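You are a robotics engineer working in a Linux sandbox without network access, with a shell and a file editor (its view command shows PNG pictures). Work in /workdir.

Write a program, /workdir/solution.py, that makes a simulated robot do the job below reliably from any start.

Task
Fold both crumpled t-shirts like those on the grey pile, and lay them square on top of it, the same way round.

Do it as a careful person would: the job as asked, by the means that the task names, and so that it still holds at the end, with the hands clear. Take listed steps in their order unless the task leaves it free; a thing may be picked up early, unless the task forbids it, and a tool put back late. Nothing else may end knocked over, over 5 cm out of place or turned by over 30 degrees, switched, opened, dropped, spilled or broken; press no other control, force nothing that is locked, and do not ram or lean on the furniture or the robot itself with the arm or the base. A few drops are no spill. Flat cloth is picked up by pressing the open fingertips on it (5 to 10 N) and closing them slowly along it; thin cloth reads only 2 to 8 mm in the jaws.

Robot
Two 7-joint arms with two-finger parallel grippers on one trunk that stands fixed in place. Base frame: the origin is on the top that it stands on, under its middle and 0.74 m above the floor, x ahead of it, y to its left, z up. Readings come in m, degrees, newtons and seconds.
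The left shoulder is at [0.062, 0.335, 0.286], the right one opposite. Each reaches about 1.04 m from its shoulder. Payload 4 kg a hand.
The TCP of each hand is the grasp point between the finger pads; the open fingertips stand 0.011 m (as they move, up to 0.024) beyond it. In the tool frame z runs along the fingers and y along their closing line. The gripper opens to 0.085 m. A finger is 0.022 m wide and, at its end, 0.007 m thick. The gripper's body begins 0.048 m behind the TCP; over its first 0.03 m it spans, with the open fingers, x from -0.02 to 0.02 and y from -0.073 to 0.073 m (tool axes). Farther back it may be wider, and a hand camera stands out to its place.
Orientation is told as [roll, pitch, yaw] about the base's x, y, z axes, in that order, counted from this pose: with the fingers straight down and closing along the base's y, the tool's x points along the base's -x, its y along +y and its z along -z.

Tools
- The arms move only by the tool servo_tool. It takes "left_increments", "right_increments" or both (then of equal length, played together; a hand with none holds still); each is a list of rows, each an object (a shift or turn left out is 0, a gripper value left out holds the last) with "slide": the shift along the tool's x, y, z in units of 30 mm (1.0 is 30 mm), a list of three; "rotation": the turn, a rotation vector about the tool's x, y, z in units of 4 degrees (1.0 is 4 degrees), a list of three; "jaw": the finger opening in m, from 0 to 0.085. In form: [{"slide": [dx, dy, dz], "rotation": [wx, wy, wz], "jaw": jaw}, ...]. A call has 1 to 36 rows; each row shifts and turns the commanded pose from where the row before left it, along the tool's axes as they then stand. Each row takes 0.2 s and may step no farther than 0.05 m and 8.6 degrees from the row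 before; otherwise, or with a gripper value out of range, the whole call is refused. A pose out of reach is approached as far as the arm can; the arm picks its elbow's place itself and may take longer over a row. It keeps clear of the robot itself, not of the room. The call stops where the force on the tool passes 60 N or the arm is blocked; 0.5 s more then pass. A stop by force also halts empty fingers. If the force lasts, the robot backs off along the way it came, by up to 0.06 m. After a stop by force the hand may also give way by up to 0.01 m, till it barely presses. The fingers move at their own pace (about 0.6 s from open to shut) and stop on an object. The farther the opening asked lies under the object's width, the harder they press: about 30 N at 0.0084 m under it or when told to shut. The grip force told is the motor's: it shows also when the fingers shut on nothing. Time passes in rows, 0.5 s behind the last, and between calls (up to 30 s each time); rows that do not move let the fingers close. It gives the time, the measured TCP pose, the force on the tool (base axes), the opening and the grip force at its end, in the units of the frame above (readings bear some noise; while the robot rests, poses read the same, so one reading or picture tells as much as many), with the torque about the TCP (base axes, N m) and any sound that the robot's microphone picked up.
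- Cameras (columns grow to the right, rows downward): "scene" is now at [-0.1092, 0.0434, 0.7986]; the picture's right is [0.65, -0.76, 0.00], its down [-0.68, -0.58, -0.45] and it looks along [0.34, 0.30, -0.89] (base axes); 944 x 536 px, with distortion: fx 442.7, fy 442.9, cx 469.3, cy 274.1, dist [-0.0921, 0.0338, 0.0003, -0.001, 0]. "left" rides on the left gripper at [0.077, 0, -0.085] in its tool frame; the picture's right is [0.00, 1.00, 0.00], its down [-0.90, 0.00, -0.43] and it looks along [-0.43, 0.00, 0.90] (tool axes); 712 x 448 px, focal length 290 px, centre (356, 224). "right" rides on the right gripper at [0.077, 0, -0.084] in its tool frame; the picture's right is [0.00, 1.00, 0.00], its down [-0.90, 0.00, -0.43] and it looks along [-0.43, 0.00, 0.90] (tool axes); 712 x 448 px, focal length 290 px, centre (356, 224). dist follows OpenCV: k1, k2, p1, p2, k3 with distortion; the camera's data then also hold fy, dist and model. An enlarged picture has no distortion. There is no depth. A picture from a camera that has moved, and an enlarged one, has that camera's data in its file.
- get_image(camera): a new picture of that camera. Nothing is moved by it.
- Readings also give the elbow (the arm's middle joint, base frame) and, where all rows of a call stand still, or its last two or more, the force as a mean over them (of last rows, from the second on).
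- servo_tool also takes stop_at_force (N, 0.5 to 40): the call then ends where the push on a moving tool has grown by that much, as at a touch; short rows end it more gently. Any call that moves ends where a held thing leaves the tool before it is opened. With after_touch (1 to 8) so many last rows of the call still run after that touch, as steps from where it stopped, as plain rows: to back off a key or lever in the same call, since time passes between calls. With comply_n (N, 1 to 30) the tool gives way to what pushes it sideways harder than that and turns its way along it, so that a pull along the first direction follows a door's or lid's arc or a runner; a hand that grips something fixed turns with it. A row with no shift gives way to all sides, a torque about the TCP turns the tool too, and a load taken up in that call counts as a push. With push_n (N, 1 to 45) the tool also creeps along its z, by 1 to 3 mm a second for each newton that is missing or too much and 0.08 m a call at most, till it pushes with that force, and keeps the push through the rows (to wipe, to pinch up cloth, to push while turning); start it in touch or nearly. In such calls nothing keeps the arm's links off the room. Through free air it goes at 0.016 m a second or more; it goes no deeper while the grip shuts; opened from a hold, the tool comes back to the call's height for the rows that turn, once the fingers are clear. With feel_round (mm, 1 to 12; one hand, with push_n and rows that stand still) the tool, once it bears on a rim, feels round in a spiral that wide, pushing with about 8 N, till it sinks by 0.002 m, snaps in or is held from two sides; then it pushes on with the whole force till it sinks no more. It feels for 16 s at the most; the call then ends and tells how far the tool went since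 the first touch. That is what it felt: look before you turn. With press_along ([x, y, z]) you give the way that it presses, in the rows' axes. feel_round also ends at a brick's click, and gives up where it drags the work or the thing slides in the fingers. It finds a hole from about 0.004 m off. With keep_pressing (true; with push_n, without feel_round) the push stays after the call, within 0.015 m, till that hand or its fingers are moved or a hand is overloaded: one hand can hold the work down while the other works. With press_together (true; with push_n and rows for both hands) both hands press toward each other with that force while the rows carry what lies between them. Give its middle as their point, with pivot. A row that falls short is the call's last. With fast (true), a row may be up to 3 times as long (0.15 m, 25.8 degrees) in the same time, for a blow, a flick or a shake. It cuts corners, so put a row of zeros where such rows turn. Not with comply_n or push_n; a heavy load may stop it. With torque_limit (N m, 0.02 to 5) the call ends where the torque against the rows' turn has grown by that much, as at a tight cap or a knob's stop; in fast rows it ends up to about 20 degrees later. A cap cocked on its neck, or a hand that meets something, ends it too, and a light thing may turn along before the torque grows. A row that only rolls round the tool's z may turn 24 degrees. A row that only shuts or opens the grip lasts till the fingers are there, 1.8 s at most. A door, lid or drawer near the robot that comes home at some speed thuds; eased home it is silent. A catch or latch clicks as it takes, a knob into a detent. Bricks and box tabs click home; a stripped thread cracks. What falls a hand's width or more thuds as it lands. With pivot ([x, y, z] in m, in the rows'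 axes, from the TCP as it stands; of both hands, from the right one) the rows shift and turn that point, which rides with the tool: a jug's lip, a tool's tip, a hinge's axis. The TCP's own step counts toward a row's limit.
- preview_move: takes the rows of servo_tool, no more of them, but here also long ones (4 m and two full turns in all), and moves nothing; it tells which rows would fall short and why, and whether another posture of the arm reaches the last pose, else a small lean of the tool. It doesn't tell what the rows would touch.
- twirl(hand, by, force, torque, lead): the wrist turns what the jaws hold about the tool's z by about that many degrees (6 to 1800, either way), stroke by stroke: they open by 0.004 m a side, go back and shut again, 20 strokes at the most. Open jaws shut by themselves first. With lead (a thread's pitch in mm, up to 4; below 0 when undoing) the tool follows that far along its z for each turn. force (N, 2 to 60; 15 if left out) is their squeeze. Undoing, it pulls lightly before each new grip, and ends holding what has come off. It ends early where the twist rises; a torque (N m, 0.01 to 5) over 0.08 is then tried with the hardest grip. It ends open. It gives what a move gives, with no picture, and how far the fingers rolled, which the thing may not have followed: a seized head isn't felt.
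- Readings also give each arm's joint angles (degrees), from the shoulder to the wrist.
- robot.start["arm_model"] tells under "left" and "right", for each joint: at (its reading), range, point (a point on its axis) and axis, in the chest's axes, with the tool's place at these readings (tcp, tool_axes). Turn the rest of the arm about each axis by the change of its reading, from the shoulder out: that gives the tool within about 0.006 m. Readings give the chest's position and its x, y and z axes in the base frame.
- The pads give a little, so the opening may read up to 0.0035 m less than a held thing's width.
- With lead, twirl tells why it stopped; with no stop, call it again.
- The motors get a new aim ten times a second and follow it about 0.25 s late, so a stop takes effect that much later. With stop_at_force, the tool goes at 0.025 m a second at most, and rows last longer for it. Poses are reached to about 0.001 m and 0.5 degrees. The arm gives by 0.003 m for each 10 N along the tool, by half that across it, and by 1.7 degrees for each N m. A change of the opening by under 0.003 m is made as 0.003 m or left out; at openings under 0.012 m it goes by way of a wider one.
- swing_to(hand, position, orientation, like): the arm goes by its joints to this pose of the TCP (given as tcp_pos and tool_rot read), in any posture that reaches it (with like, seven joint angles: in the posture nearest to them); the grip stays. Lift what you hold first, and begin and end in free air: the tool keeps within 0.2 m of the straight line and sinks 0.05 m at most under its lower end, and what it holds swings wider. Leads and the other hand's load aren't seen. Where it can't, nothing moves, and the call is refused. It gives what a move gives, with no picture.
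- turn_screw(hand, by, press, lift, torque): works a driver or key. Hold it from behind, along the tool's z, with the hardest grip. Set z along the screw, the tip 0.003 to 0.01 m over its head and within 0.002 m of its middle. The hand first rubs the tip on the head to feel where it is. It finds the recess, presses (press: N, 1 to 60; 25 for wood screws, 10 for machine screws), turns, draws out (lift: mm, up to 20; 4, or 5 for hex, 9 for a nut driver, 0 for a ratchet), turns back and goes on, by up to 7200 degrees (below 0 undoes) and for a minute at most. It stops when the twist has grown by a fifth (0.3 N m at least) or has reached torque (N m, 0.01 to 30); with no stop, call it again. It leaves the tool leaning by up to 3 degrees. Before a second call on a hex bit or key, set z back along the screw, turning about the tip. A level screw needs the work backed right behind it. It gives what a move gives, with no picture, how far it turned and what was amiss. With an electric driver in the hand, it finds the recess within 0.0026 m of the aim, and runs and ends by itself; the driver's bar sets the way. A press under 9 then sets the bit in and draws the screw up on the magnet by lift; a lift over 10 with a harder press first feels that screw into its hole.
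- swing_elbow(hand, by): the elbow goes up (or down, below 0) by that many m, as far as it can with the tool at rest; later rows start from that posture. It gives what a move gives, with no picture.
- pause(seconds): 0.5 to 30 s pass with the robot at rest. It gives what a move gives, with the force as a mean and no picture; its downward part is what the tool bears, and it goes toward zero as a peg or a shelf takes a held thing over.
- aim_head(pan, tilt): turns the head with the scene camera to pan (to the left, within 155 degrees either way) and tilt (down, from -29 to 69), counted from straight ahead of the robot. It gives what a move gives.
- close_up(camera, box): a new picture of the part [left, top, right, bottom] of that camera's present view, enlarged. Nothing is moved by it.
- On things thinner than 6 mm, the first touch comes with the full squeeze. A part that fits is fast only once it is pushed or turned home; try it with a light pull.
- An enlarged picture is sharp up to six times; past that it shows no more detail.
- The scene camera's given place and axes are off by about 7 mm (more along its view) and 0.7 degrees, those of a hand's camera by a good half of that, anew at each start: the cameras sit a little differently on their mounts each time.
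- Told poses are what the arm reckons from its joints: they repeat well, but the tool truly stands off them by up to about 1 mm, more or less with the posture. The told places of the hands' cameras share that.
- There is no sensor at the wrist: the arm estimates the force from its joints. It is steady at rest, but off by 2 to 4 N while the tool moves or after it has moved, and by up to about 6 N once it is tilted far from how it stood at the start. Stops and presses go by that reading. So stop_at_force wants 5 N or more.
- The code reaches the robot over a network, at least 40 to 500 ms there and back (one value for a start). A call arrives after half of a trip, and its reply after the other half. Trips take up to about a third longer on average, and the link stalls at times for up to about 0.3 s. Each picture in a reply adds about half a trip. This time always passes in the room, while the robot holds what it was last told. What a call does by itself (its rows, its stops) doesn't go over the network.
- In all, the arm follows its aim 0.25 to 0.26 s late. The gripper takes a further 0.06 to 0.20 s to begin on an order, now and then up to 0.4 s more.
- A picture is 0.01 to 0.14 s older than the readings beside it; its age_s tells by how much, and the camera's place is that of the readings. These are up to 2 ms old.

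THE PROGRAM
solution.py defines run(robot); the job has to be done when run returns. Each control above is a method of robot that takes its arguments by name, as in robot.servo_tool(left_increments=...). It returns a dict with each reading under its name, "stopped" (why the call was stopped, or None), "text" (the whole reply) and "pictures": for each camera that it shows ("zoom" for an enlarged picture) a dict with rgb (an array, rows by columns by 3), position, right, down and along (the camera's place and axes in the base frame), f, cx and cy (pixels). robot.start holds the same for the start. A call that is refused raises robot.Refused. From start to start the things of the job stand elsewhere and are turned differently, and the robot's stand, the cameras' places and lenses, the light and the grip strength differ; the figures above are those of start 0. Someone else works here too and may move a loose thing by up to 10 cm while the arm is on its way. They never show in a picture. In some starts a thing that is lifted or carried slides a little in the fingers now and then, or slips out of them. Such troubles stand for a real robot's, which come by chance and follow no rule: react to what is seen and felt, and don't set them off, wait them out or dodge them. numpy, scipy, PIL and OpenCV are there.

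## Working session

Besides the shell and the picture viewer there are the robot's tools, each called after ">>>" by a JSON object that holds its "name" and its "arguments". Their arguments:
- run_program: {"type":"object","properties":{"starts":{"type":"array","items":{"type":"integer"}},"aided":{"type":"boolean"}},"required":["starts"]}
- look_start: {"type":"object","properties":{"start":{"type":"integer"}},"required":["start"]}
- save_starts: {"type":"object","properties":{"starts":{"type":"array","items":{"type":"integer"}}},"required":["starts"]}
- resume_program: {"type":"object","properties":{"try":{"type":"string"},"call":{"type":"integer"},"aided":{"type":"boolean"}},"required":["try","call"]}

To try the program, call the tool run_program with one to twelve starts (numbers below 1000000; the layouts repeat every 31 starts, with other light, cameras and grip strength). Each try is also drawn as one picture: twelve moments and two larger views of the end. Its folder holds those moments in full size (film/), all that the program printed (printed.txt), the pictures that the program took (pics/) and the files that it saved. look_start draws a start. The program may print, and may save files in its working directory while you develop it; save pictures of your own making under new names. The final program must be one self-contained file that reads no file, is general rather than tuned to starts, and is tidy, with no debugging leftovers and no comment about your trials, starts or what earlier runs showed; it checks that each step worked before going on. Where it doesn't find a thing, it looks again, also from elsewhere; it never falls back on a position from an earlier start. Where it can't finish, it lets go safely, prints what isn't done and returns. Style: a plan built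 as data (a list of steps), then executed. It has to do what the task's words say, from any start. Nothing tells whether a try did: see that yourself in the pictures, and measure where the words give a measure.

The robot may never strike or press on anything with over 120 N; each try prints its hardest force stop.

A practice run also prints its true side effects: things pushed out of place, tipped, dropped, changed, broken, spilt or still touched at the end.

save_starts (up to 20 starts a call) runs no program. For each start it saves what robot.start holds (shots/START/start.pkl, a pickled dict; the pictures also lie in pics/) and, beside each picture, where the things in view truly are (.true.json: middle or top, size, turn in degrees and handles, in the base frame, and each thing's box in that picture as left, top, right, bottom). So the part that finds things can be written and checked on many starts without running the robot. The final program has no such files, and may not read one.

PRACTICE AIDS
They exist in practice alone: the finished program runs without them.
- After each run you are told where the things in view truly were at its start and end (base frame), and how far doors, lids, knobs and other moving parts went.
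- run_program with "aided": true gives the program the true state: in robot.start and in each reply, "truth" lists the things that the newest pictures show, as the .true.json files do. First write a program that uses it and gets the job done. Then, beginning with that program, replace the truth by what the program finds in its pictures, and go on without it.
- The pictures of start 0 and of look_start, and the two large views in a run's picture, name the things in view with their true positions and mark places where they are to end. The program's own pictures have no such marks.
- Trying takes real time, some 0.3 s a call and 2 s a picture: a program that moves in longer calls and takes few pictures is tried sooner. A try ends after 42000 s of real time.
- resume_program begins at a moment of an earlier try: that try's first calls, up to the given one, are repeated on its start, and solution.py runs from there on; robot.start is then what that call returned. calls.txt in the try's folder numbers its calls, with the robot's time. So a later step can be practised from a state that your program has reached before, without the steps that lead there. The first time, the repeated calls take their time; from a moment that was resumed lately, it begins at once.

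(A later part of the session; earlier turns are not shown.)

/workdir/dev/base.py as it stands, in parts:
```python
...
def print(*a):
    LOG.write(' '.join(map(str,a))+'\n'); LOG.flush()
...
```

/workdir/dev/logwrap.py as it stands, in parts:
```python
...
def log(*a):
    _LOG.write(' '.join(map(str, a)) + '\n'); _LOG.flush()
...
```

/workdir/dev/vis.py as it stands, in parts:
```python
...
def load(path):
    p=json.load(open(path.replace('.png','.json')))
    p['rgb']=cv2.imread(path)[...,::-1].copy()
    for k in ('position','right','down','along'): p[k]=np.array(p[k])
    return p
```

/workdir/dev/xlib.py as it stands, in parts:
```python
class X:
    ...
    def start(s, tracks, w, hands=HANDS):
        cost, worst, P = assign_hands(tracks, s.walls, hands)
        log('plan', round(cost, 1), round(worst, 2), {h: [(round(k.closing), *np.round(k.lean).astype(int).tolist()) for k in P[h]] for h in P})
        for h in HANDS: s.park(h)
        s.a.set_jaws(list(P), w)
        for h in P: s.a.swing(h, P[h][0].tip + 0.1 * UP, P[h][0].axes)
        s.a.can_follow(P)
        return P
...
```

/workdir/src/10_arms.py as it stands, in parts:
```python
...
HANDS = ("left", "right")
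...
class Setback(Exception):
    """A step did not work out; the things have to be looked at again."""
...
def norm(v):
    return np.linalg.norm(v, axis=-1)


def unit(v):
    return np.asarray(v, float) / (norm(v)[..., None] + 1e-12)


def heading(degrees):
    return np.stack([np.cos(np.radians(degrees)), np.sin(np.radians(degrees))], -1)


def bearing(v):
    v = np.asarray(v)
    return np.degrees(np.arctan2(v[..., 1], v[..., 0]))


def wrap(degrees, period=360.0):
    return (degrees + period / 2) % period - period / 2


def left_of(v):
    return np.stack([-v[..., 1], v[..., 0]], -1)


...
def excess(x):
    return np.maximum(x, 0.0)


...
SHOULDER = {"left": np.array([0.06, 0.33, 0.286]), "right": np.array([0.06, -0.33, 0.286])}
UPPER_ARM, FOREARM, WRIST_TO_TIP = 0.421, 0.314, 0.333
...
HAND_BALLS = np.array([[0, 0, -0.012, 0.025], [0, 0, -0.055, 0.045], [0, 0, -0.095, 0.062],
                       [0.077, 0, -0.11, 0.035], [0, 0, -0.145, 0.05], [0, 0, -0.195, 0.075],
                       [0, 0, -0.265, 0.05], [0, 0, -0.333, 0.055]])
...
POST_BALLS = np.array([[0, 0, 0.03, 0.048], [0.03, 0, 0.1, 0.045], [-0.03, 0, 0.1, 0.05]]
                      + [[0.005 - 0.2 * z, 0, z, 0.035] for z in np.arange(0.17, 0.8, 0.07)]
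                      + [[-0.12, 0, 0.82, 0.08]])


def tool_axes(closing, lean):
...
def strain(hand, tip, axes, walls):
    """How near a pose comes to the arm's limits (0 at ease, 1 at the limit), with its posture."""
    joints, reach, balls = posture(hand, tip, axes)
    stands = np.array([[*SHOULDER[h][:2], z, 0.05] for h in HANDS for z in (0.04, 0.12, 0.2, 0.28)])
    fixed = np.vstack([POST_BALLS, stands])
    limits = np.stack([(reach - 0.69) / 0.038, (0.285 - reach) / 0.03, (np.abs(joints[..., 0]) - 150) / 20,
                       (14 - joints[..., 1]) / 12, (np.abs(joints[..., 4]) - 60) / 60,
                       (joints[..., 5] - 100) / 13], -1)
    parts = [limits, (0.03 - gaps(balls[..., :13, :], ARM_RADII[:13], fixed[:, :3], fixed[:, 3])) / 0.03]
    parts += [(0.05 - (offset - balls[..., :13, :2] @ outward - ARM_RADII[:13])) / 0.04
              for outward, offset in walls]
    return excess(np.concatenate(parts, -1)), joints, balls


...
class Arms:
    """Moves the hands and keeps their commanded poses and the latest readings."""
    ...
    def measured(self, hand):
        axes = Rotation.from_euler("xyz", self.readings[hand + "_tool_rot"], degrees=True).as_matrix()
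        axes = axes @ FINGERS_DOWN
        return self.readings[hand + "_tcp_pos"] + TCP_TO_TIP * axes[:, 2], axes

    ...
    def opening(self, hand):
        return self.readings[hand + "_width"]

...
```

View /workdir/dev/a.png

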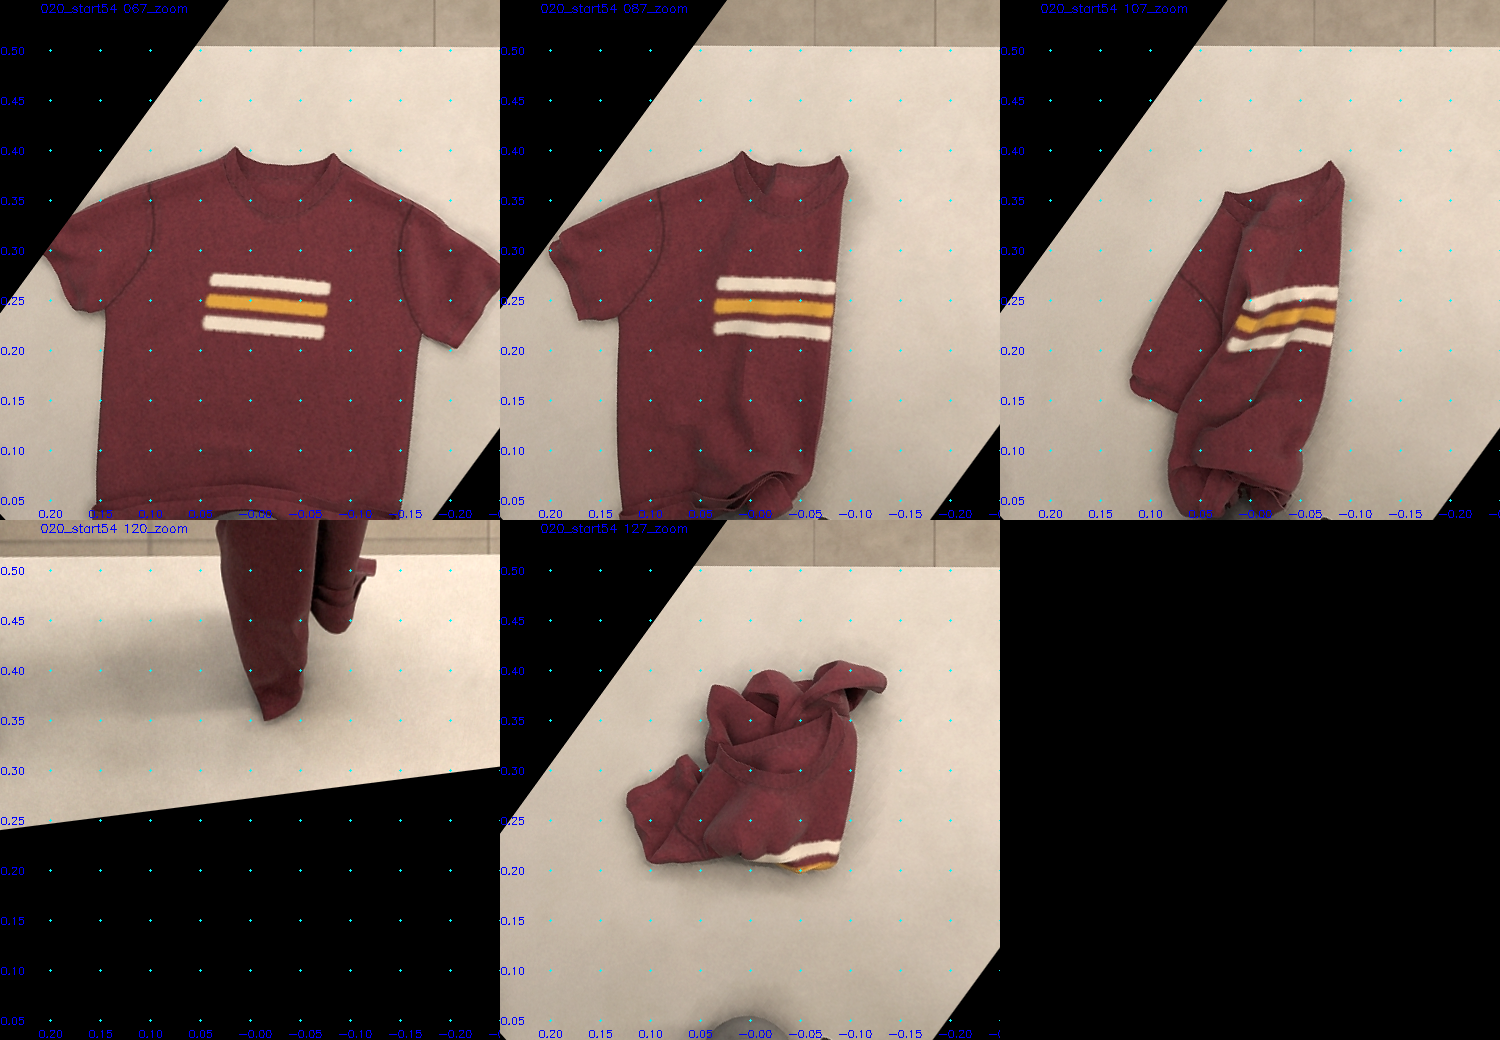

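```bash
cd /workdir
cat > dev/c1.py <<'E'
import pickle,glob,numpy as np,cv2
H=np.zeros((300,300)); H2=np.zeros((300,300)); 
for f in sorted(glob.glob('runs/019*/survey.pkl')):
    D=pickle.load(open(f,'rb')); out=f.split('/')[1][9:]+': '
    for cam,p,r in (D[1],D[3],D[5]):
        im=cv2.blur(p['rgb'],(3,3)).astype(float).reshape(-1,3); g=im.sum(1); t=np.median(im[g>np.percentile(g,70)],0)
        L=np.log((im+8)/(t+8)); a=L[:,0]-L[:,1]; b=L[:,2]-L[:,1]; l=L.mean(1)
        m=lambda s: '(%.2f %.2f %.2f)'%tuple(np.median(np.c_[a,b,l][s],0)) if s.sum()>30 else '-'
        out+=f"| {cam[0]} {t.astype(int)} R{m((a>.45)&(b>-.3))} T{m(a<-.4)} Y{m((b<-.55)&(l>-.7))} "
        if p is D[5][1]: out+='G'+m((abs(a)<.3)&(b>.1)&(l<-.5))
        H+=np.histogram2d(b,a,300,[[-1.5,1.5]]*2)[0]; H2+=np.histogram2d(l,b-a,300,[[-2.7,.3],[-1.5,1.5]])[0]
    print(out)
cv2.imwrite('dev/a.png',cv2.resize((np.log1p(np.hstack([H,H2]))*20).clip(0,255).astype(np.uint8),None,fx=2,fy=2))
print(D[0][1].keys(), D[0][2].keys())
E
python3 dev/c1.py
```

```text
0: | s [128 125 112] R(0.58 0.15 -1.06) T(-0.48 0.02 -1.01) Y(0.16 -0.77 -0.32) | l [136 135 127] R(0.59 0.15 -0.96) T(-0.45 0.02 -0.84) Y- | l [134 132 120] R- T(-0.50 0.05 -0.95) Y(0.23 -0.64 -0.33) G(-0.08 0.14 -0.75)
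1: | s [134 135 125] R(0.59 0.16 -1.05) T(-0.47 0.02 -0.99) Y- | r [163 159 147] R(0.58 0.15 -1.14) T- Y- | l [154 150 139] R- T(-0.48 0.02 -1.05) Y(0.23 -0.65 -0.37) G(-0.07 0.12 -0.77)
12: | s [136 134 128] R(0.59 0.16 -1.15) T(-0.47 0.03 -0.93) Y- | l [179 182 176] R(0.58 0.16 -1.04) T(-0.47 0.02 -0.90) Y- | l [140 141 134] R- T(-0.49 0.04 -0.92) Y(0.23 -0.63 -0.31) G(-0.08 0.13 -0.71)
13: | s [139 140 131] R(0.57 0.15 -1.04) T(-0.46 0.02 -0.89) Y(0.14 -0.74 -0.34) | r [171 173 160] R(0.58 0.15 -0.95) T- Y- | l [146 144 130] R- T(-0.49 0.04 -0.91) Y(0.22 -0.63 -0.30) G(-0.08 0.13 -0.70)
18: | s [155 150 139] R(0.55 0.14 -1.16) T(-0.47 0.02 -1.15) Y(0.22 -0.58 -0.51) | r [167 165 153] R(0.58 0.16 -1.00) T(-0.44 0.02 -0.83) Y- | l [178 168 152] R- T(-0.47 0.02 -0.94) Y(0.23 -0.66 -0.40) G(-0.06 0.12 -0.81)
26: | s [127 130 123] R(0.58 0.16 -0.98) T(-0.47 0.02 -0.87) Y- | l [178 182 170] R(0.58 0.16 -1.03) T(-0.47 0.02 -0.94) Y- | l [142 145 134] R- T(-0.49 0.03 -0.98) Y(0.24 -0.64 -0.32) G(-0.07 0.13 -0.72)
27: | s [165 153 134] R(0.59 0.15 -1.12) T(-0.46 0.02 -1.11) Y(0.24 -0.60 -0.52) | r [162 152 135] R(0.59 0.15 -1.04) T- Y- | l [149 140 123] R- T(-0.48 0.04 -1.05) Y(0.24 -0.66 -0.35) G(-0.06 0.14 -0.78)
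29: | s [128 127 118] R(0.59 0.16 -1.02) T(-0.47 0.02 -0.93) Y- | r [133 137 132] R(0.58 0.15 -1.15) T- Y- | l [127 123 115] R- T(-0.49 0.03 -0.98) Y(0.23 -0.65 -0.36) G(-0.08 0.13 -0.78)
30: | s [175 170 161] R(0.56 0.14 -1.03) T(-0.47 0.01 -1.07) Y(0.22 -0.61 -0.54) | r [151 151 144] R(0.59 0.16 -0.97) T(-0.45 0.03 -0.97) Y- | l [179 185 180] R- T(-0.48 0.03 -0.86) Y(0.21 -0.64 -0.33) G(-0.07 0.13 -0.80)
5: | s [157 147 129] R(0.59 0.15 -1.12) T(-0.46 0.01 -0.93) Y- | l [176 167 150] R(0.59 0.15 -1.00) T(-0.46 0.01 -0.97) Y- | l [174 163 140] R- T(-0.49 0.06 -0.90) Y(0.22 -0.62 -0.34) G(-0.07 0.14 -0.80)
6: | s [136 135 126] R(0.58 0.16 -1.06) T(-0.48 0.03 -0.97) Y(0.22 -0.57 -0.49) | r [156 158 152] R(0.58 0.16 -1.00) T- Y- | l [139 134 126] R(0.54 0.16 -1.01) T(-0.50 0.03 -0.93) Y(0.22 -0.66 -0.33) G(-0.09 0.13 -0.76)
7: | s [131 132 116] R(0.59 0.16 -1.00) T(-0.46 0.02 -0.99) Y(0.12 -0.62 -0.38) | l [179 161 136] R(0.58 0.16 -0.93) T(-0.46 0.02 -0.86) Y- | l [159 143 119] R- T(-0.48 0.03 -0.89) Y(0.23 -0.65 -0.29) G(-0.06 0.13 -0.69)
dict_keys(['position', 'right', 'down', 'along', 'f', 'cx', 'cy', 'fy', 'dist', 'model', 'age_s', 'rgb']) dict_keys(['stopped', 'clock', 'left_tcp_pos', 'left_tool_rot', 'left_contact_force', 'left_moment', 'left_width', 'left_grasp_force', 'left_joint angles', 'left_elbow', 'right_tcp_pos', 'right_tool_rot', 'right_contact_force', 'right_moment', 'right_width', 'right_grasp_force', 'right_joint angles', 'right_elbow', 'chest position', 'chest axes', 'head pan, tilt', 'truth', 'taken'])
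```

```bash
cd /workdir; cat > src/20_sight.py <<'E'


# ------------------------------------------------------------------ pictures

def robot_balls(arms, but=None):
    """Balls (x, y, z, radius) that wrap the robot as it stands, but for one hand."""
    balls = [POST_BALLS[:-3], STAND_BALLS]
    for hand in HANDS:
        tip, axes = arms.measured(hand)
        elbow = np.array(arms.readings[hand + "_elbow"])
        links = np.vstack([np.linspace(SHOULDER[hand], elbow, 14),
                           np.linspace(elbow, tip - WRIST_TO_TIP * axes[:, 2], 10)])
        balls.append(np.c_[links, np.full(len(links), 0.07)])
        if hand != but:
            balls.append(np.c_[tip + HAND_BALLS[:, :3] @ axes.T, np.full(len(HAND_BALLS), 0.075)])
    return np.vstack(balls)


class View:
    """A picture with its camera, and the part of it that the robot leaves free."""

    def __init__(self, picture, camera, arms):
        self.rgb = np.ascontiguousarray(picture["rgb"])
        self.place = np.array(picture["position"])
        self.axes = np.array([picture[name] for name in ("right", "down", "along")])
        self.lens = np.array([[picture["f"], 0, picture["cx"]],
                              [0, picture.get("fy", picture["f"]), picture["cy"]], [0, 0, 1]])
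        self.distortion = np.array(picture.get("dist", np.zeros(5)), float)
        self.free = np.ones(self.rgb.shape[:2], np.uint8)
        rows, columns = np.indices(self.free.shape)
        rays = self.rays(np.stack([columns, rows], -1)[2::4, 2::4])
        balls = robot_balls(arms, but=camera)
        offsets = balls[:, :3] - self.place
        hidden = (rays @ offsets.T > np.sqrt(excess(norm(offsets) ** 2 - balls[:, 3] ** 2))).any(-1)
        self.free[hidden[rows // 4, columns // 4]] = 0
        if camera in HANDS:
            across, down = (columns - picture["cx"]) / picture["f"], (rows - picture["cy"]) / picture["f"]
            gap = arms.opening(camera) * 4 - 0.05
            self.free[(down > 0.16 + 0.5 * excess(np.abs(across) - 0.55)) & (np.abs(across) > gap)] = 0
            self.free[down > 0.58] = 0

    def rays(self, pixels):
        flat = cv2.undistortPoints(np.float64(pixels).reshape(-1, 1, 2), self.lens, self.distortion)[:, 0]
        return unit(np.c_[flat, np.ones(len(flat))] @ self.axes).reshape(np.shape(pixels)[:-1] + (3,))

    def chart(self, centre, half, cell, z=0.0):
        """The level plane at height z as seen from straight above."""
        steps = np.arange(-half, half, cell)
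        places = np.stack(np.meshgrid(steps, steps), -1) + centre
        local = (np.dstack([places, np.full(places.shape[:2], z)]) - self.place) @ self.axes.T
        flat = local[..., :2] / np.maximum(local[..., 2:], 1e-3)
        square = np.minimum((flat ** 2).sum(-1, keepdims=True), 4)
        flat = flat * (1 + self.distortion[0] * square + self.distortion[1] * square ** 2)
        pixels = np.float32(flat * self.lens.diagonal()[:2] + self.lens[:2, 2])
        rgb = cv2.remap(self.rgb, pixels, None, cv2.INTER_LINEAR, borderMode=cv2.BORDER_REPLICATE)
        return Chart(places, rgb, cv2.remap(self.free, pixels, None, cv2.INTER_NEAREST) > 0)


class Chart:
    """A map of colours, told as lightness and tint against the bare table."""

    def __init__(self, places, rgb, seen):
        self.places, self.seen = places, seen
        self.corner, self.cell = places[0, 0], places[0, 1, 0] - places[0, 0, 0]
        tone = np.log(cv2.GaussianBlur(np.float32(rgb), (0, 0), 0.8) + 8)
        if seen.any():
            known = tone[seen]
            tone -= np.median(known[known.sum(1) >= np.percentile(known.sum(1), 70)], axis=0)
        self.light, self.tint = tone.mean(-1), tone[..., ::2] - tone[..., 1:2]
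        self.stripe = seen & (self.tint[..., 1] < -0.36) & (self.light > -0.9)

    def cells(self, points):
        return (np.asarray(points) - self.corner) / self.cell

    def sample(self, image, points):
        return ndimage.map_coordinates(np.float32(image), np.moveaxis(self.cells(points), -1, 0)[::-1],
                                       order=1, mode="nearest")

    def cloth(self, tint):
        """Where cloth of that tint shows; grey cloth where the tint is None."""
        dark = self.seen & (self.light < -0.38)
        if tint is None:
            return dark & (norm(self.tint) < 0.3) & (self.tint[..., 1] - self.tint[..., 0] > 0.06)
        return dark & (self.tint @ unit(tint) > np.maximum(0.42 * norm(tint), 0.85 * norm(self.tint)))

    def patches(self, mask, least=0.008):
        """The connected patches of a mask with their holes filled, the largest first."""
        labels, _ = ndimage.label(ndimage.binary_fill_holes(ndimage.binary_opening(mask)))
        areas = np.bincount(labels.ravel())[1:] * self.cell ** 2
        return [labels == i + 1 for i in np.argsort(-areas) if areas[i] > least]

    def outline(self, patch, step=0.004):
        """Evenly spaced points round a patch, anticlockwise."""
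        ring = max(cv2.findContours(np.uint8(patch), cv2.RETR_EXTERNAL, cv2.CHAIN_APPROX_NONE)[0], key=len)
        ring = ndimage.gaussian_filter1d(np.float64(ring[::-1, 0]), 1, axis=0, mode="wrap")
        return resampled(self.corner + ring * self.cell, step)


def resampled(ring, step):
    ring = np.vstack([ring, ring[:1]])
    along = np.r_[0, np.cumsum(norm(np.diff(ring, axis=0)))]
    return np.stack([np.interp(np.arange(0, along[-1], step), along, ring[:, i]) for i in (0, 1)], -1)


@dataclass
class Table:
    """The top's four edges as outward normals and offsets, the one that the robot faces first."""
    normals: np.ndarray
    offsets: np.ndarray

    def margin(self, points):
        """How far points lie within the edges."""
        return (self.offsets - np.asarray(points) @ self.normals.T).min(-1)

    @property
    def walls(self):
        """Planes that the arms stay behind: a wall may stand at any edge but the front one."""
        return [(normal, max(offset + 0.03, (STAND_BALLS[:, :2] @ normal).max() + 0.14))
                for normal, offset in zip(self.normals[1:], self.offsets[1:])]


def find_table(charts):
    """Finds the top as the nearest long straight edges round the robot's stands."""
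    segments = []
    for chart in charts:
        lines = cv2.createLineSegmentDetector().detect(np.uint8(np.clip(220 + 300 * chart.light, 0, 255)))[0]
        bare = chart.seen & (chart.light > -0.35) & (norm(cv2.blur(chart.tint, (3, 3))) < 0.06)
        for ends in [] if lines is None else chart.corner + lines.reshape(-1, 2, 2) * chart.cell:
            outward = left_of(unit(ends[1] - ends[0]))
            outward *= np.sign(outward @ ends[0])
            points = np.linspace(*ends, 20)
            share = (chart.sample(bare, points - 0.025 * outward) * chart.sample(chart.seen, points)).mean()
            if share * norm(ends[1] - ends[0]) > 0.1:
                segments.append((bearing(outward), share * norm(ends[1] - ends[0]), *ends.mean(0)))
    if not segments:
        raise Setback("the table's edges are not in sight")
    segments = np.array(segments)
    angles, lengths, middles = segments[:, 0], segments[:, 1], segments[:, 2:]
    apart = wrap(angles - angles[:, None], 90)
    votes = (np.abs(apart) < 2.5) * lengths ** 2
    best = votes.sum(1).argmax()
    sides = angles[best] + np.average(apart[best], weights=votes[best]) + np.arange(4) * 90.0
    offsets = []
    for side in sides:
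        reach = middles @ heading(side)
        along = (np.abs(wrap(angles - side)) < 3) & (reach > (STAND_BALLS[:, :2] @ heading(side)).max())
        support = (np.abs(reach - reach[:, None]) < 0.02) * along * lengths ** 2
        edges = np.flatnonzero(along & (support.sum(1) > 0.35 ** 2))
        offsets.append(np.average(reach, weights=support[edges[reach[edges].argmin()]]) if len(edges) else 1.5)
    offsets = np.array(offsets)
    long_side = offsets + np.roll(offsets, 2) <= np.roll(offsets + np.roll(offsets, 2), 1)
    front = np.argmax(np.where(long_side, heading(sides)[:, 0], -2))
    return Table(np.roll(heading(sides), -front, 0), np.roll(offsets, -front))


def find_things(chart, table):
    """The garments on the table: (tint, or None for the grey pile; middle; area in sight)."""
    on_table = table.margin(chart.places) > 0
    coloured = chart.seen & (chart.light < -0.5) & (norm(chart.tint) > 0.28) & (chart.tint[..., 1] > -0.2)
    things = [(np.median(chart.tint[patch], axis=0), patch) for patch in chart.patches(coloured & on_table, 0.004)]
    things += [(None, patch) for patch in chart.patches(chart.cloth(None) & on_table, 0.006)]
    return [(tint, chart.places[patch].mean(0), patch.sum() * chart.cell ** 2) for tint, patch in things]
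E
python3 - <<'E'
import re
s=open('/workdir/src/10_arms.py').read()
s=s.replace('''    stands = np.array([[*SHOULDER[h][:2], z, 0.05] for h in HANDS for z in (0.04, 0.12, 0.2, 0.28)])
    fixed = np.vstack([POST_BALLS, stands])
''','''    fixed = np.vstack([POST_BALLS, STAND_BALLS])
''').replace('''                      + [[-0.12, 0, 0.82, 0.08]])
''','''                      + [[-0.12, 0, 0.82, 0.08]])
STAND_BALLS = np.array([[*SHOULDER[hand][:2], z, 0.05] for hand in HANDS for z in (0.02, 0.085, 0.15, 0.215, 0.28)])
''')
open('/workdir/src/10_arms.py','w').write(s)
E
cat > dev/lib.py <<'E'
import glob,pickle,time,sys,json
for _f in sorted(glob.glob('/workdir/src/*.py')): exec(compile(open(_f).read(),_f,'exec'))
np.set_printoptions(precision=3,suppress=True,linewidth=200)
class FakeRobot:
    def __init__(s,r): s.start=r
def views(n):
    s=pickle.load(open(f'/workdir/shots/{n}/start.pkl','rb'))
    D=[('scene',s['pictures']['scene'],s)]+pickle.load(open(f'/workdir/runs/019_start{n}/survey.pkl','rb'))
    return [View(p,c,Arms(FakeRobot(r))) for c,p,r in D]
PILES={0:(.279,.925,90),1:(.71,.457,45),5:(.922,.669,45),6:(.179,.775,90),7:(.128,.925,90),12:(.851,.598,45),13:(.229,.875,90),18:(.329,.275,90),26:(.851,.598,45),27:(.329,.175,90),29:(.781,.528,45),30:(.279,.225,90)}
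E
cat > dev/t1.py <<'E'
exec(open('/workdir/dev/lib.py').read())
for n,(x,y,a) in PILES.items():
    t=time.time(); V=views(n); C=[v.chart((0,0),1.5,0.005) for v in V[:4]]; T=find_table(C)
    print(n,'%.1fs'%(time.time()-t),'ang %.1f'%(bearing(T.normals[0])-a+90),T.offsets,T.offsets-T.normals@[x,y])
    print('    ',[('G' if t is None else 'RT'[int(t[0]<0)],*np.round(m,2).tolist(),round(float(ar),3)) for c in C for t,m,ar in find_things(c,T)])
E
python3 dev/t1.py
```

```text
0 1.0s ang -1.0 [0.453 1.109 0.329 0.454] [0.19  0.179 0.592 1.383]
     [('R', 0.3, -0.02, 0.032), ('G', 0.27, 0.96, 0.03), ('G', 0.26, 0.92, 0.029), ('R', 0.31, -0.03, 0.032), ('G', 0.26, 0.94, 0.012)]
1 1.1s ang 0.6 [0.378 0.614 0.426 0.55 ] [ 0.191 -0.21   0.613  1.374]
     [('R', 0.12, -0.15, 0.033), ('T', 0.51, 0.22, 0.029), ('T', 0.49, 0.26, 0.021), ('R', 0.12, -0.15, 0.034), ('T', 0.51, 0.22, 0.029), ('G', -0.29, -0.02, 0.006), ('R', 0.11, -0.16, 0.034)]
5 1.2s ang 0.7 [0.394 1.5   0.415 0.243] [0.202 0.377 0.607 1.365]
     [('R', 0.3, 0.07, 0.036), ('T', 0.74, 0.45, 0.032), ('G', 1.0, 0.7, 0.045), ('R', 0.28, 0.17, 0.006), ('R', 0.3, 0.07, 0.036), ('T', 0.73, 0.45, 0.032), ('G', 0.94, 0.71, 0.028)]
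6 1.1s ang 0.4 [0.362 1.001 0.422 0.605] [0.178 0.227 0.606 1.379]
     [('R', 0.2, -0.07, 0.03), ('T', 0.24, 0.38, 0.006), ('G', 0.17, 0.81, 0.028), ('G', 0.19, 0.81, 0.042), ('R', 0.2, -0.07, 0.031), ('T', 0.24, 0.4, 0.011), ('G', 0.16, 0.81, 0.023), ('R', 0.17, -0.13, 0.012)]
7 0.8s ang -0.1 [0.308 1.145 0.475 1.5  ] [0.182 0.22  0.601 2.425]
     [('R', 0.18, -0.02, 0.032), ('T', 0.06, 0.68, 0.02), ('G', 0.1, 0.98, 0.032), ('T', 0.09, 0.66, 0.026), ('R', 0.16, 0.04, 0.009), ('G', 0.16, 0.95, 0.043), ('R', 0.18, -0.01, 0.033), ('T', 0.05, 0.7, 0.018), ('G', 0.1, 0.99, 0.027), ('R', 0.19, -0.06, 0.01)]
12 0.9s ang 0.1 [0.361 1.5   0.427 0.348] [0.18  0.476 0.608 1.373]
     [('R', 0.22, -0.02, 0.034), ('T', 0.62, 0.42, 0.031), ('G', 0.89, 0.56, 0.013), ('T', 0.61, 0.4, 0.025), ('R', 0.22, 0.04, 0.008), ('R', 0.22, -0.01, 0.034), ('T', 0.62, 0.43, 0.032), ('G', 0.9, 0.59, 0.026), ('G', -0.31, -0.01, 0.008), ('R', 0.2, -0.05, 0.015)]
13 1.0s ang -0.6 [0.407 0.626 0.356 0.511] [ 0.188 -0.252  0.576  1.389]
     [('R', 0.25, -0.05, 0.031), ('T', 0.1, 0.59, 0.005), ('R', 0.26, -0.05, 0.032), ('R', 0.27, -0.14, 0.014)]
18 0.9s ang -0.2 [0.52  1.5   0.276 1.121] [0.192 1.224 0.604 1.397]
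     [('T', 0.35, -0.03, 0.033), ('G', 0.35, 0.27, 0.041), ('G', 0.33, 0.29, 0.026), ('T', 0.36, -0.03, 0.033), ('G', 0.36, 0.27, 0.041), ('R', 0.28, -0.75, 0.013)]
26 0.9s ang 0.2 [0.362 1.5   0.427 0.354] [0.179 0.476 0.61  1.377]
     [('R', 0.18, -0.01, 0.033), ('T', 0.65, 0.39, 0.031), ('G', 0.89, 0.55, 0.009), ('T', 0.62, 0.37, 0.022), ('R', 0.16, 0.05, 0.009), ('R', 0.18, -0.01, 0.033), ('T', 0.65, 0.39, 0.031), ('G', 0.89, 0.56, 0.011), ('R', 0.18, -0.07, 0.016)]
27 1.0s ang 0.2 [0.519 0.408 0.268 1.181] [0.19  0.234 0.597 1.354]
     [('T', 0.36, -0.1, 0.033), ('G', 0.35, 0.2, 0.041), ('G', 0.3, 0.23, 0.012), ('T', 0.35, -0.1, 0.033), ('G', 0.34, 0.2, 0.04), ('R', 0.29, -0.82, 0.012)]
29 1.2s ang 0.3 [0.369 0.652 0.422 0.449] [ 0.186 -0.273  0.605  1.374]
     [('R', 0.1, -0.14, 0.034), ('T', 0.54, 0.28, 0.006), ('R', 0.1, -0.14, 0.034), ('G', -0.31, 0.02, 0.01), ('R', 0.11, -0.14, 0.035)]
30 1.0s ang 0.6 [0.455 1.5   0.32  1.118] [0.173 1.278 0.601 1.34 ]
     [('T', 0.28, -0.04, 0.031), ('G', 0.29, 0.24, 0.04), ('G', 0.26, 0.25, 0.022), ('T', 0.28, -0.05, 0.031), ('G', 0.28, 0.24, 0.039), ('R', 0.2, -0.7, 0.015)]
```

```bash
cd /workdir; cat > dev/t2.py <<'E'
exec(open('/workdir/dev/lib.py').read())
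ims=[]
for n,ks in ((1,(0,1,2,4)),(13,(0,1,2,6)),(29,(0,1,2,4))):
    V=views(n)
    for k in ks:
        im=V[k].rgb[...,::-1].copy(); im=np.clip(im*1.4,0,255).astype(np.uint8); im[V[k].free==0,0]=255; ims.append(cv2.resize(im,(400,240)))
cv2.imwrite('dev/a.png',np.vstack([np.hstack(ims[i:i+4]) for i in range(0,12,4)]))
E
python3 dev/t2.py
```

```text
(no output)
```

View /workdir/dev/a.png

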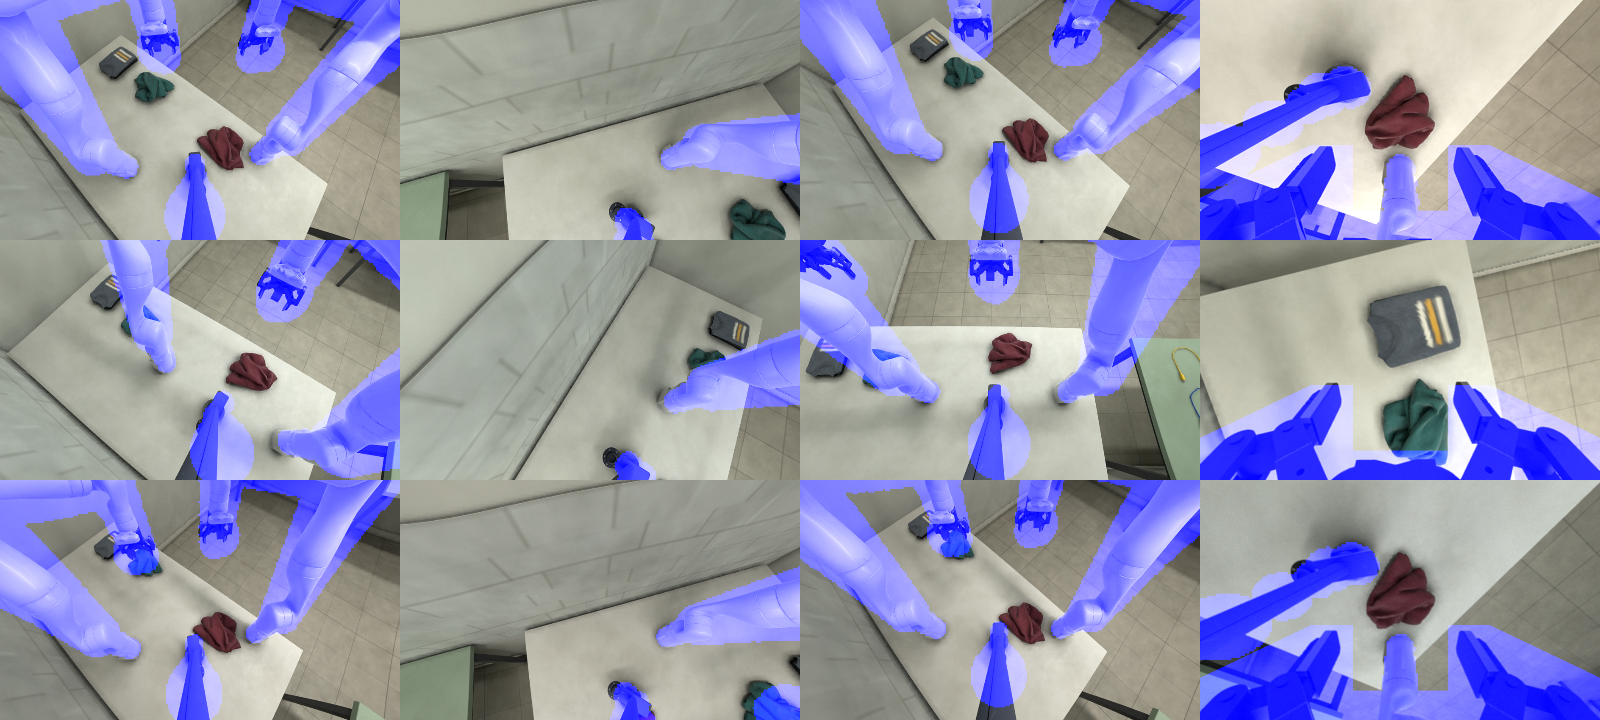

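```bash
cd /workdir; cat > dev/t2.py <<'E'
exec(open('/workdir/dev/lib.py').read())
ims=[]
for n,ks in ((1,(0,1,2)),(13,(0,1,2))):
    V=views(n)
    for k in ks:
        c=V[k].chart((0,0),1.3,.005); g=np.uint8(np.clip(220+300*c.light,0,255)); L=cv2.createLineSegmentDetector().detect(g)[0]
        im=cv2.cvtColor(g,cv2.COLOR_GRAY2BGR); im[~c.seen,0]=255
        for l in L[:,0]:
            if norm(l[:2]-l[2:])>20: cv2.line(im,tuple(l[:2].astype(int)),tuple(l[2:].astype(int)),(0,0,255),1)
        ims.append(im)
cv2.imwrite('dev/a.png',np.vstack([np.hstack(ims[i:i+3]) for i in range(0,6,3)]))
E
python3 dev/t2.py
```

```text
(no output)
```

View /workdir/dev/a.png

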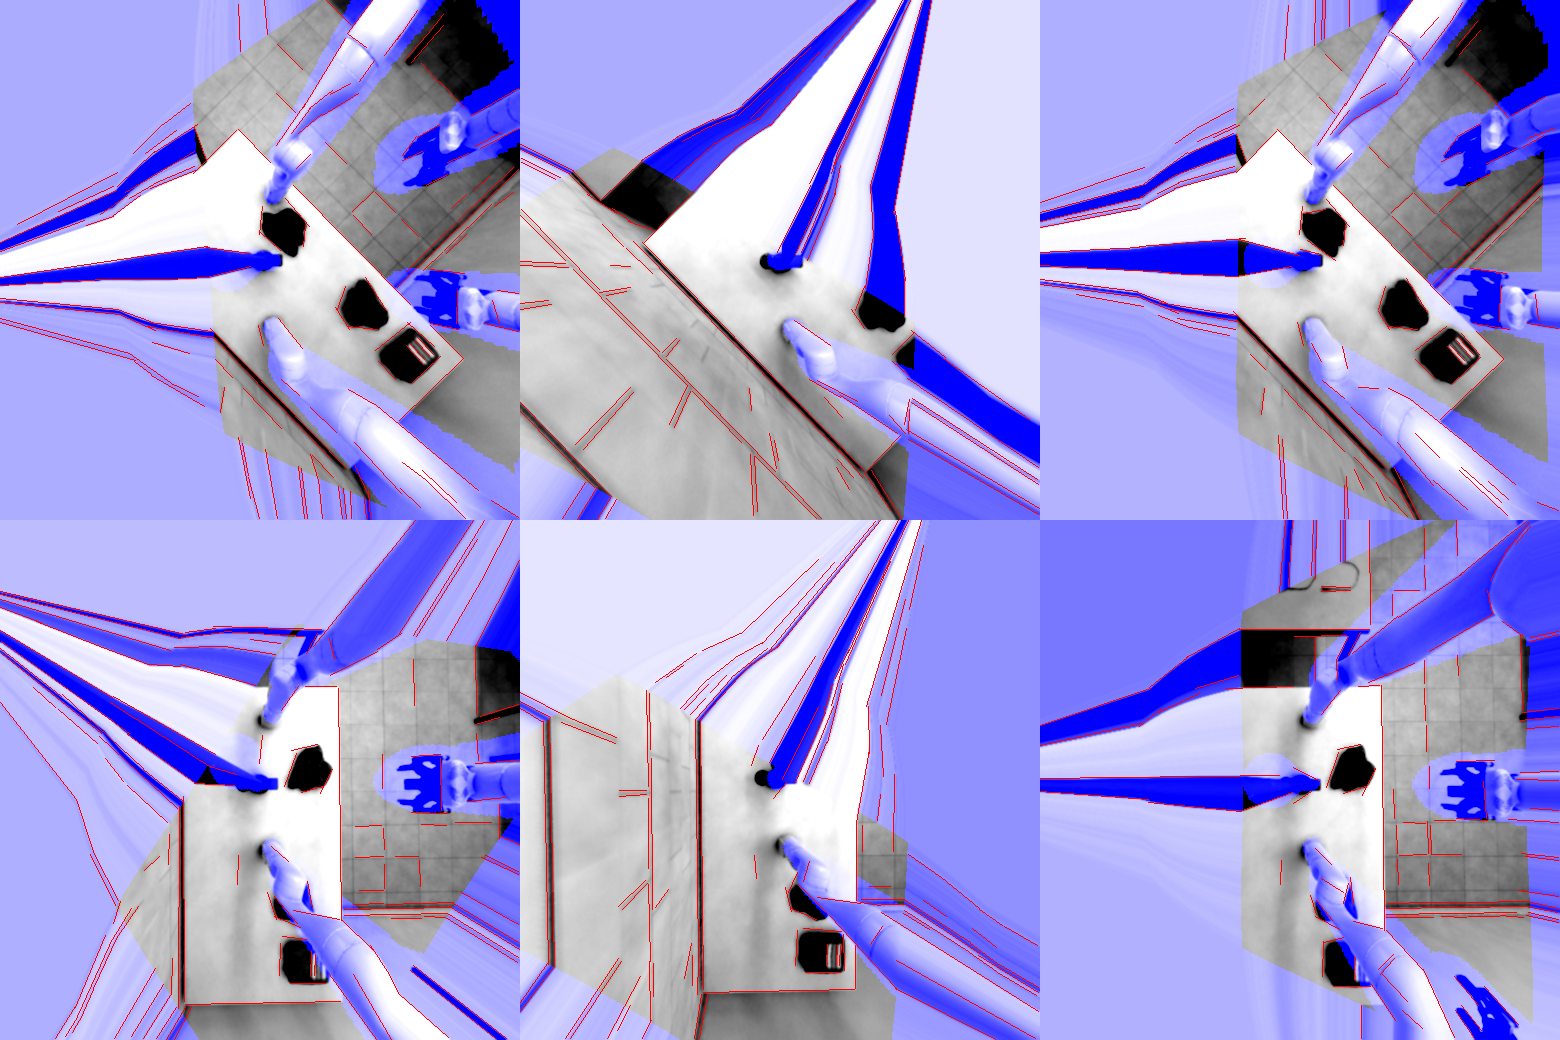

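```bash
cd /workdir; python3 - <<'E'
s=open('src/20_sight.py').read()
a=s.index('def find_table'); b=s.index('def find_things')
s=s[:a]+'''def straight_edges(chart):
    """Straight edges other than those of garments, as (outward bearing, length in sight, x, y)."""
    lines = cv2.createLineSegmentDetector().detect(np.uint8(np.clip(220 + 300 * chart.light, 0, 255)))[0]
    for ends in [] if lines is None else chart.corner + lines.reshape(-1, 2, 2) * chart.cell:
        outward = left_of(unit(ends[1] - ends[0]))
        outward *= np.sign(outward @ ends[0])
        points = np.linspace(*ends, 20)
        inner, outer = (np.median(chart.sample(chart.light, points + d * outward)) for d in (-0.02, 0.02))
        length = norm(ends[1] - ends[0]) * chart.sample(chart.seen, points).mean()
        if inner > -0.42 and length > (0.12 if outer > -0.55 else 0.3):
            yield bearing(outward), length, *ends.mean(0)


def find_table(charts):
    """Finds the top as the nearest long straight edges round the robot's stands."""
    segments = np.array([edge for chart in charts for edge in straight_edges(chart)])
    if not len(segments):
        raise Setback("the table's edges are not in sight")
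    angles, lengths, middles = segments[:, 0], segments[:, 1], segments[:, 2:]
    apart = wrap(angles - angles[:, None], 90)
    votes = (np.abs(apart) < 2.5) * lengths ** 2
    best = votes.sum(1).argmax()
    normals = heading(angles[best] + np.average(apart[best], weights=votes[best]) + np.arange(4) * 90.0)
    reaches, offsets = normals @ middles.T, np.full(4, UNSEEN_EDGE)
    for side in (0, 2, 1, 3) * 2:
        reach, beside = reaches[side], [side - 1, (side + 1) % 4]
        along = ((np.abs(wrap(angles - bearing(normals[side]))) < 3) & (reaches[beside].T < offsets[beside]).all(1)
                 & (reach > (STAND_BALLS[:, :2] @ normals[side]).max() + 0.02))
        support = (np.abs(reach - reach[:, None]) < 0.025) * along * lengths ** 2
        edges = np.flatnonzero(along & (support.sum(1) > 0.3 ** 2))
        offsets[side] = (np.average(reach, weights=support[edges[reach[edges].argmin()]]) if len(edges)
                         else UNSEEN_EDGE)
    spans = offsets + np.roll(offsets, 2)
    front = np.argmax(np.where(spans == spans.min(), normals[:, 0], -2))
    return Table(np.roll(normals, -front, 0), np.roll(offsets, -front))


'''+s[b:]
s=s.replace("def robot_balls","UNSEEN_EDGE = 1.5\n\n\ndef robot_balls").replace("POST_BALLS[:-3]","POST_BALLS[:-2] * [1, 1, 1, 0.9]")
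open('src/20_sight.py','w').write(s)
E
python3 dev/t1.py | cut -c1-260
```

```text
0 0.8s ang -1.0 [0.453 1.109 0.329 0.454] [0.19  0.179 0.592 1.383]
     [('R', 0.3, -0.02, 0.032), ('G', 0.27, 0.96, 0.03), ('G', 0.26, 0.92, 0.029), ('R', 0.31, -0.03, 0.032), ('G', 0.26, 0.94, 0.012)]
1 0.8s ang 0.6 [0.378 1.062 0.425 0.55 ] [0.19  0.238 0.613 1.374]
     [('R', 0.12, -0.15, 0.033), ('T', 0.52, 0.23, 0.033), ('G', 0.75, 0.48, 0.044), ('T', 0.5, 0.27, 0.023), ('R', 0.12, -0.15, 0.034), ('T', 0.52, 0.23, 0.033), ('G', 0.76, 0.48, 0.044), ('R', 0.11, -0.16, 0.034)]
5 0.7s ang 0.6 [0.386 1.385 0.412 0.254] [0.196 0.262 0.602 1.377]
     [('R', 0.3, 0.07, 0.036), ('T', 0.74, 0.45, 0.032), ('G', 1.0, 0.7, 0.045), ('R', 0.28, 0.17, 0.006), ('R', 0.3, 0.07, 0.036), ('T', 0.73, 0.45, 0.032), ('G', 0.94, 0.71, 0.028)]
6 0.6s ang 0.4 [0.379 1.001 0.424 0.606] [0.194 0.228 0.609 1.38 ]
     [('R', 0.2, -0.07, 0.03), ('T', 0.24, 0.38, 0.006), ('G', 0.17, 0.81, 0.028), ('G', 0.19, 0.81, 0.042), ('R', 0.2, -0.07, 0.031), ('T', 0.24, 0.4, 0.011), ('G', 0.16, 0.81, 0.023), ('R', 0.17, -0.13, 0.012)]
7 0.7s ang -0.1 [0.316 1.145 0.475 0.453] [0.19  0.22  0.601 1.378]
     [('R', 0.18, -0.02, 0.033), ('T', 0.06, 0.68, 0.02), ('G', 0.1, 0.98, 0.032), ('T', 0.09, 0.66, 0.026), ('R', 0.16, 0.04, 0.009), ('G', 0.16, 0.95, 0.043), ('R', 0.18, -0.01, 0.033), ('T', 0.05, 0.7, 0.018), ('G', 0.1, 0.99, 0.027), ('R', 0.19, -0.06, 0.0
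12 0.7s ang 0.1 [0.361 1.5   0.427 0.348] [0.181 0.476 0.608 1.373]
     [('R', 0.22, -0.02, 0.034), ('T', 0.62, 0.42, 0.031), ('G', 0.89, 0.56, 0.012), ('T', 0.61, 0.4, 0.025), ('R', 0.22, 0.04, 0.008), ('R', 0.22, -0.01, 0.034), ('T', 0.62, 0.43, 0.032), ('G', 0.9, 0.59, 0.026), ('R', 0.2, -0.05, 0.016)]
13 0.6s ang -0.7 [0.373 1.055 0.356 0.511] [0.155 0.177 0.575 1.389]
     [('R', 0.25, -0.05, 0.031), ('G', 0.2, 0.93, 0.027), ('T', 0.13, 0.62, 0.011), ('G', 0.21, 0.87, 0.039), ('R', 0.26, -0.05, 0.032), ('G', 0.2, 0.94, 0.021), ('R', 0.27, -0.14, 0.014)]
18 0.6s ang -0.2 [0.52  0.515 0.285 1.121] [0.191 0.239 0.613 1.397]
     [('T', 0.35, -0.03, 0.033), ('G', 0.35, 0.27, 0.041), ('G', 0.33, 0.29, 0.026), ('T', 0.36, -0.03, 0.033), ('G', 0.36, 0.27, 0.041), ('R', 0.28, -0.75, 0.013)]
26 0.7s ang 0.2 [0.363 1.5   0.427 0.35 ] [0.18  0.476 0.609 1.374]
     [('R', 0.18, -0.01, 0.033), ('T', 0.65, 0.39, 0.031), ('G', 0.89, 0.55, 0.009), ('T', 0.62, 0.37, 0.022), ('R', 0.16, 0.05, 0.01), ('R', 0.18, -0.01, 0.033), ('T', 0.65, 0.39, 0.031), ('G', 0.89, 0.56, 0.011), ('R', 0.18, -0.07, 0.016)]
27 0.5s ang 0.2 [0.52  0.405 0.267 1.18 ] [0.19  0.232 0.597 1.354]
     [('T', 0.36, -0.1, 0.033), ('G', 0.35, 0.2, 0.041), ('G', 0.3, 0.23, 0.012), ('T', 0.35, -0.1, 0.033), ('G', 0.34, 0.2, 0.04), ('R', 0.29, -0.82, 0.012)]
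29 0.7s ang 0.3 [0.369 1.151 0.423 0.449] [0.186 0.227 0.606 1.373]
     [('R', 0.1, -0.14, 0.034), ('G', 0.79, 0.6, 0.023), ('T', 0.55, 0.29, 0.007), ('R', 0.1, -0.14, 0.034), ('G', 0.79, 0.59, 0.024), ('R', 0.11, -0.14, 0.035)]
30 0.5s ang 0.6 [0.455 0.441 0.32  1.118] [0.174 0.219 0.602 1.34 ]
     [('T', 0.28, -0.04, 0.031), ('G', 0.29, 0.24, 0.04), ('G', 0.26, 0.25, 0.022), ('T', 0.28, -0.05, 0.031), ('G', 0.28, 0.24, 0.039), ('R', 0.2, -0.7, 0.015)]
```

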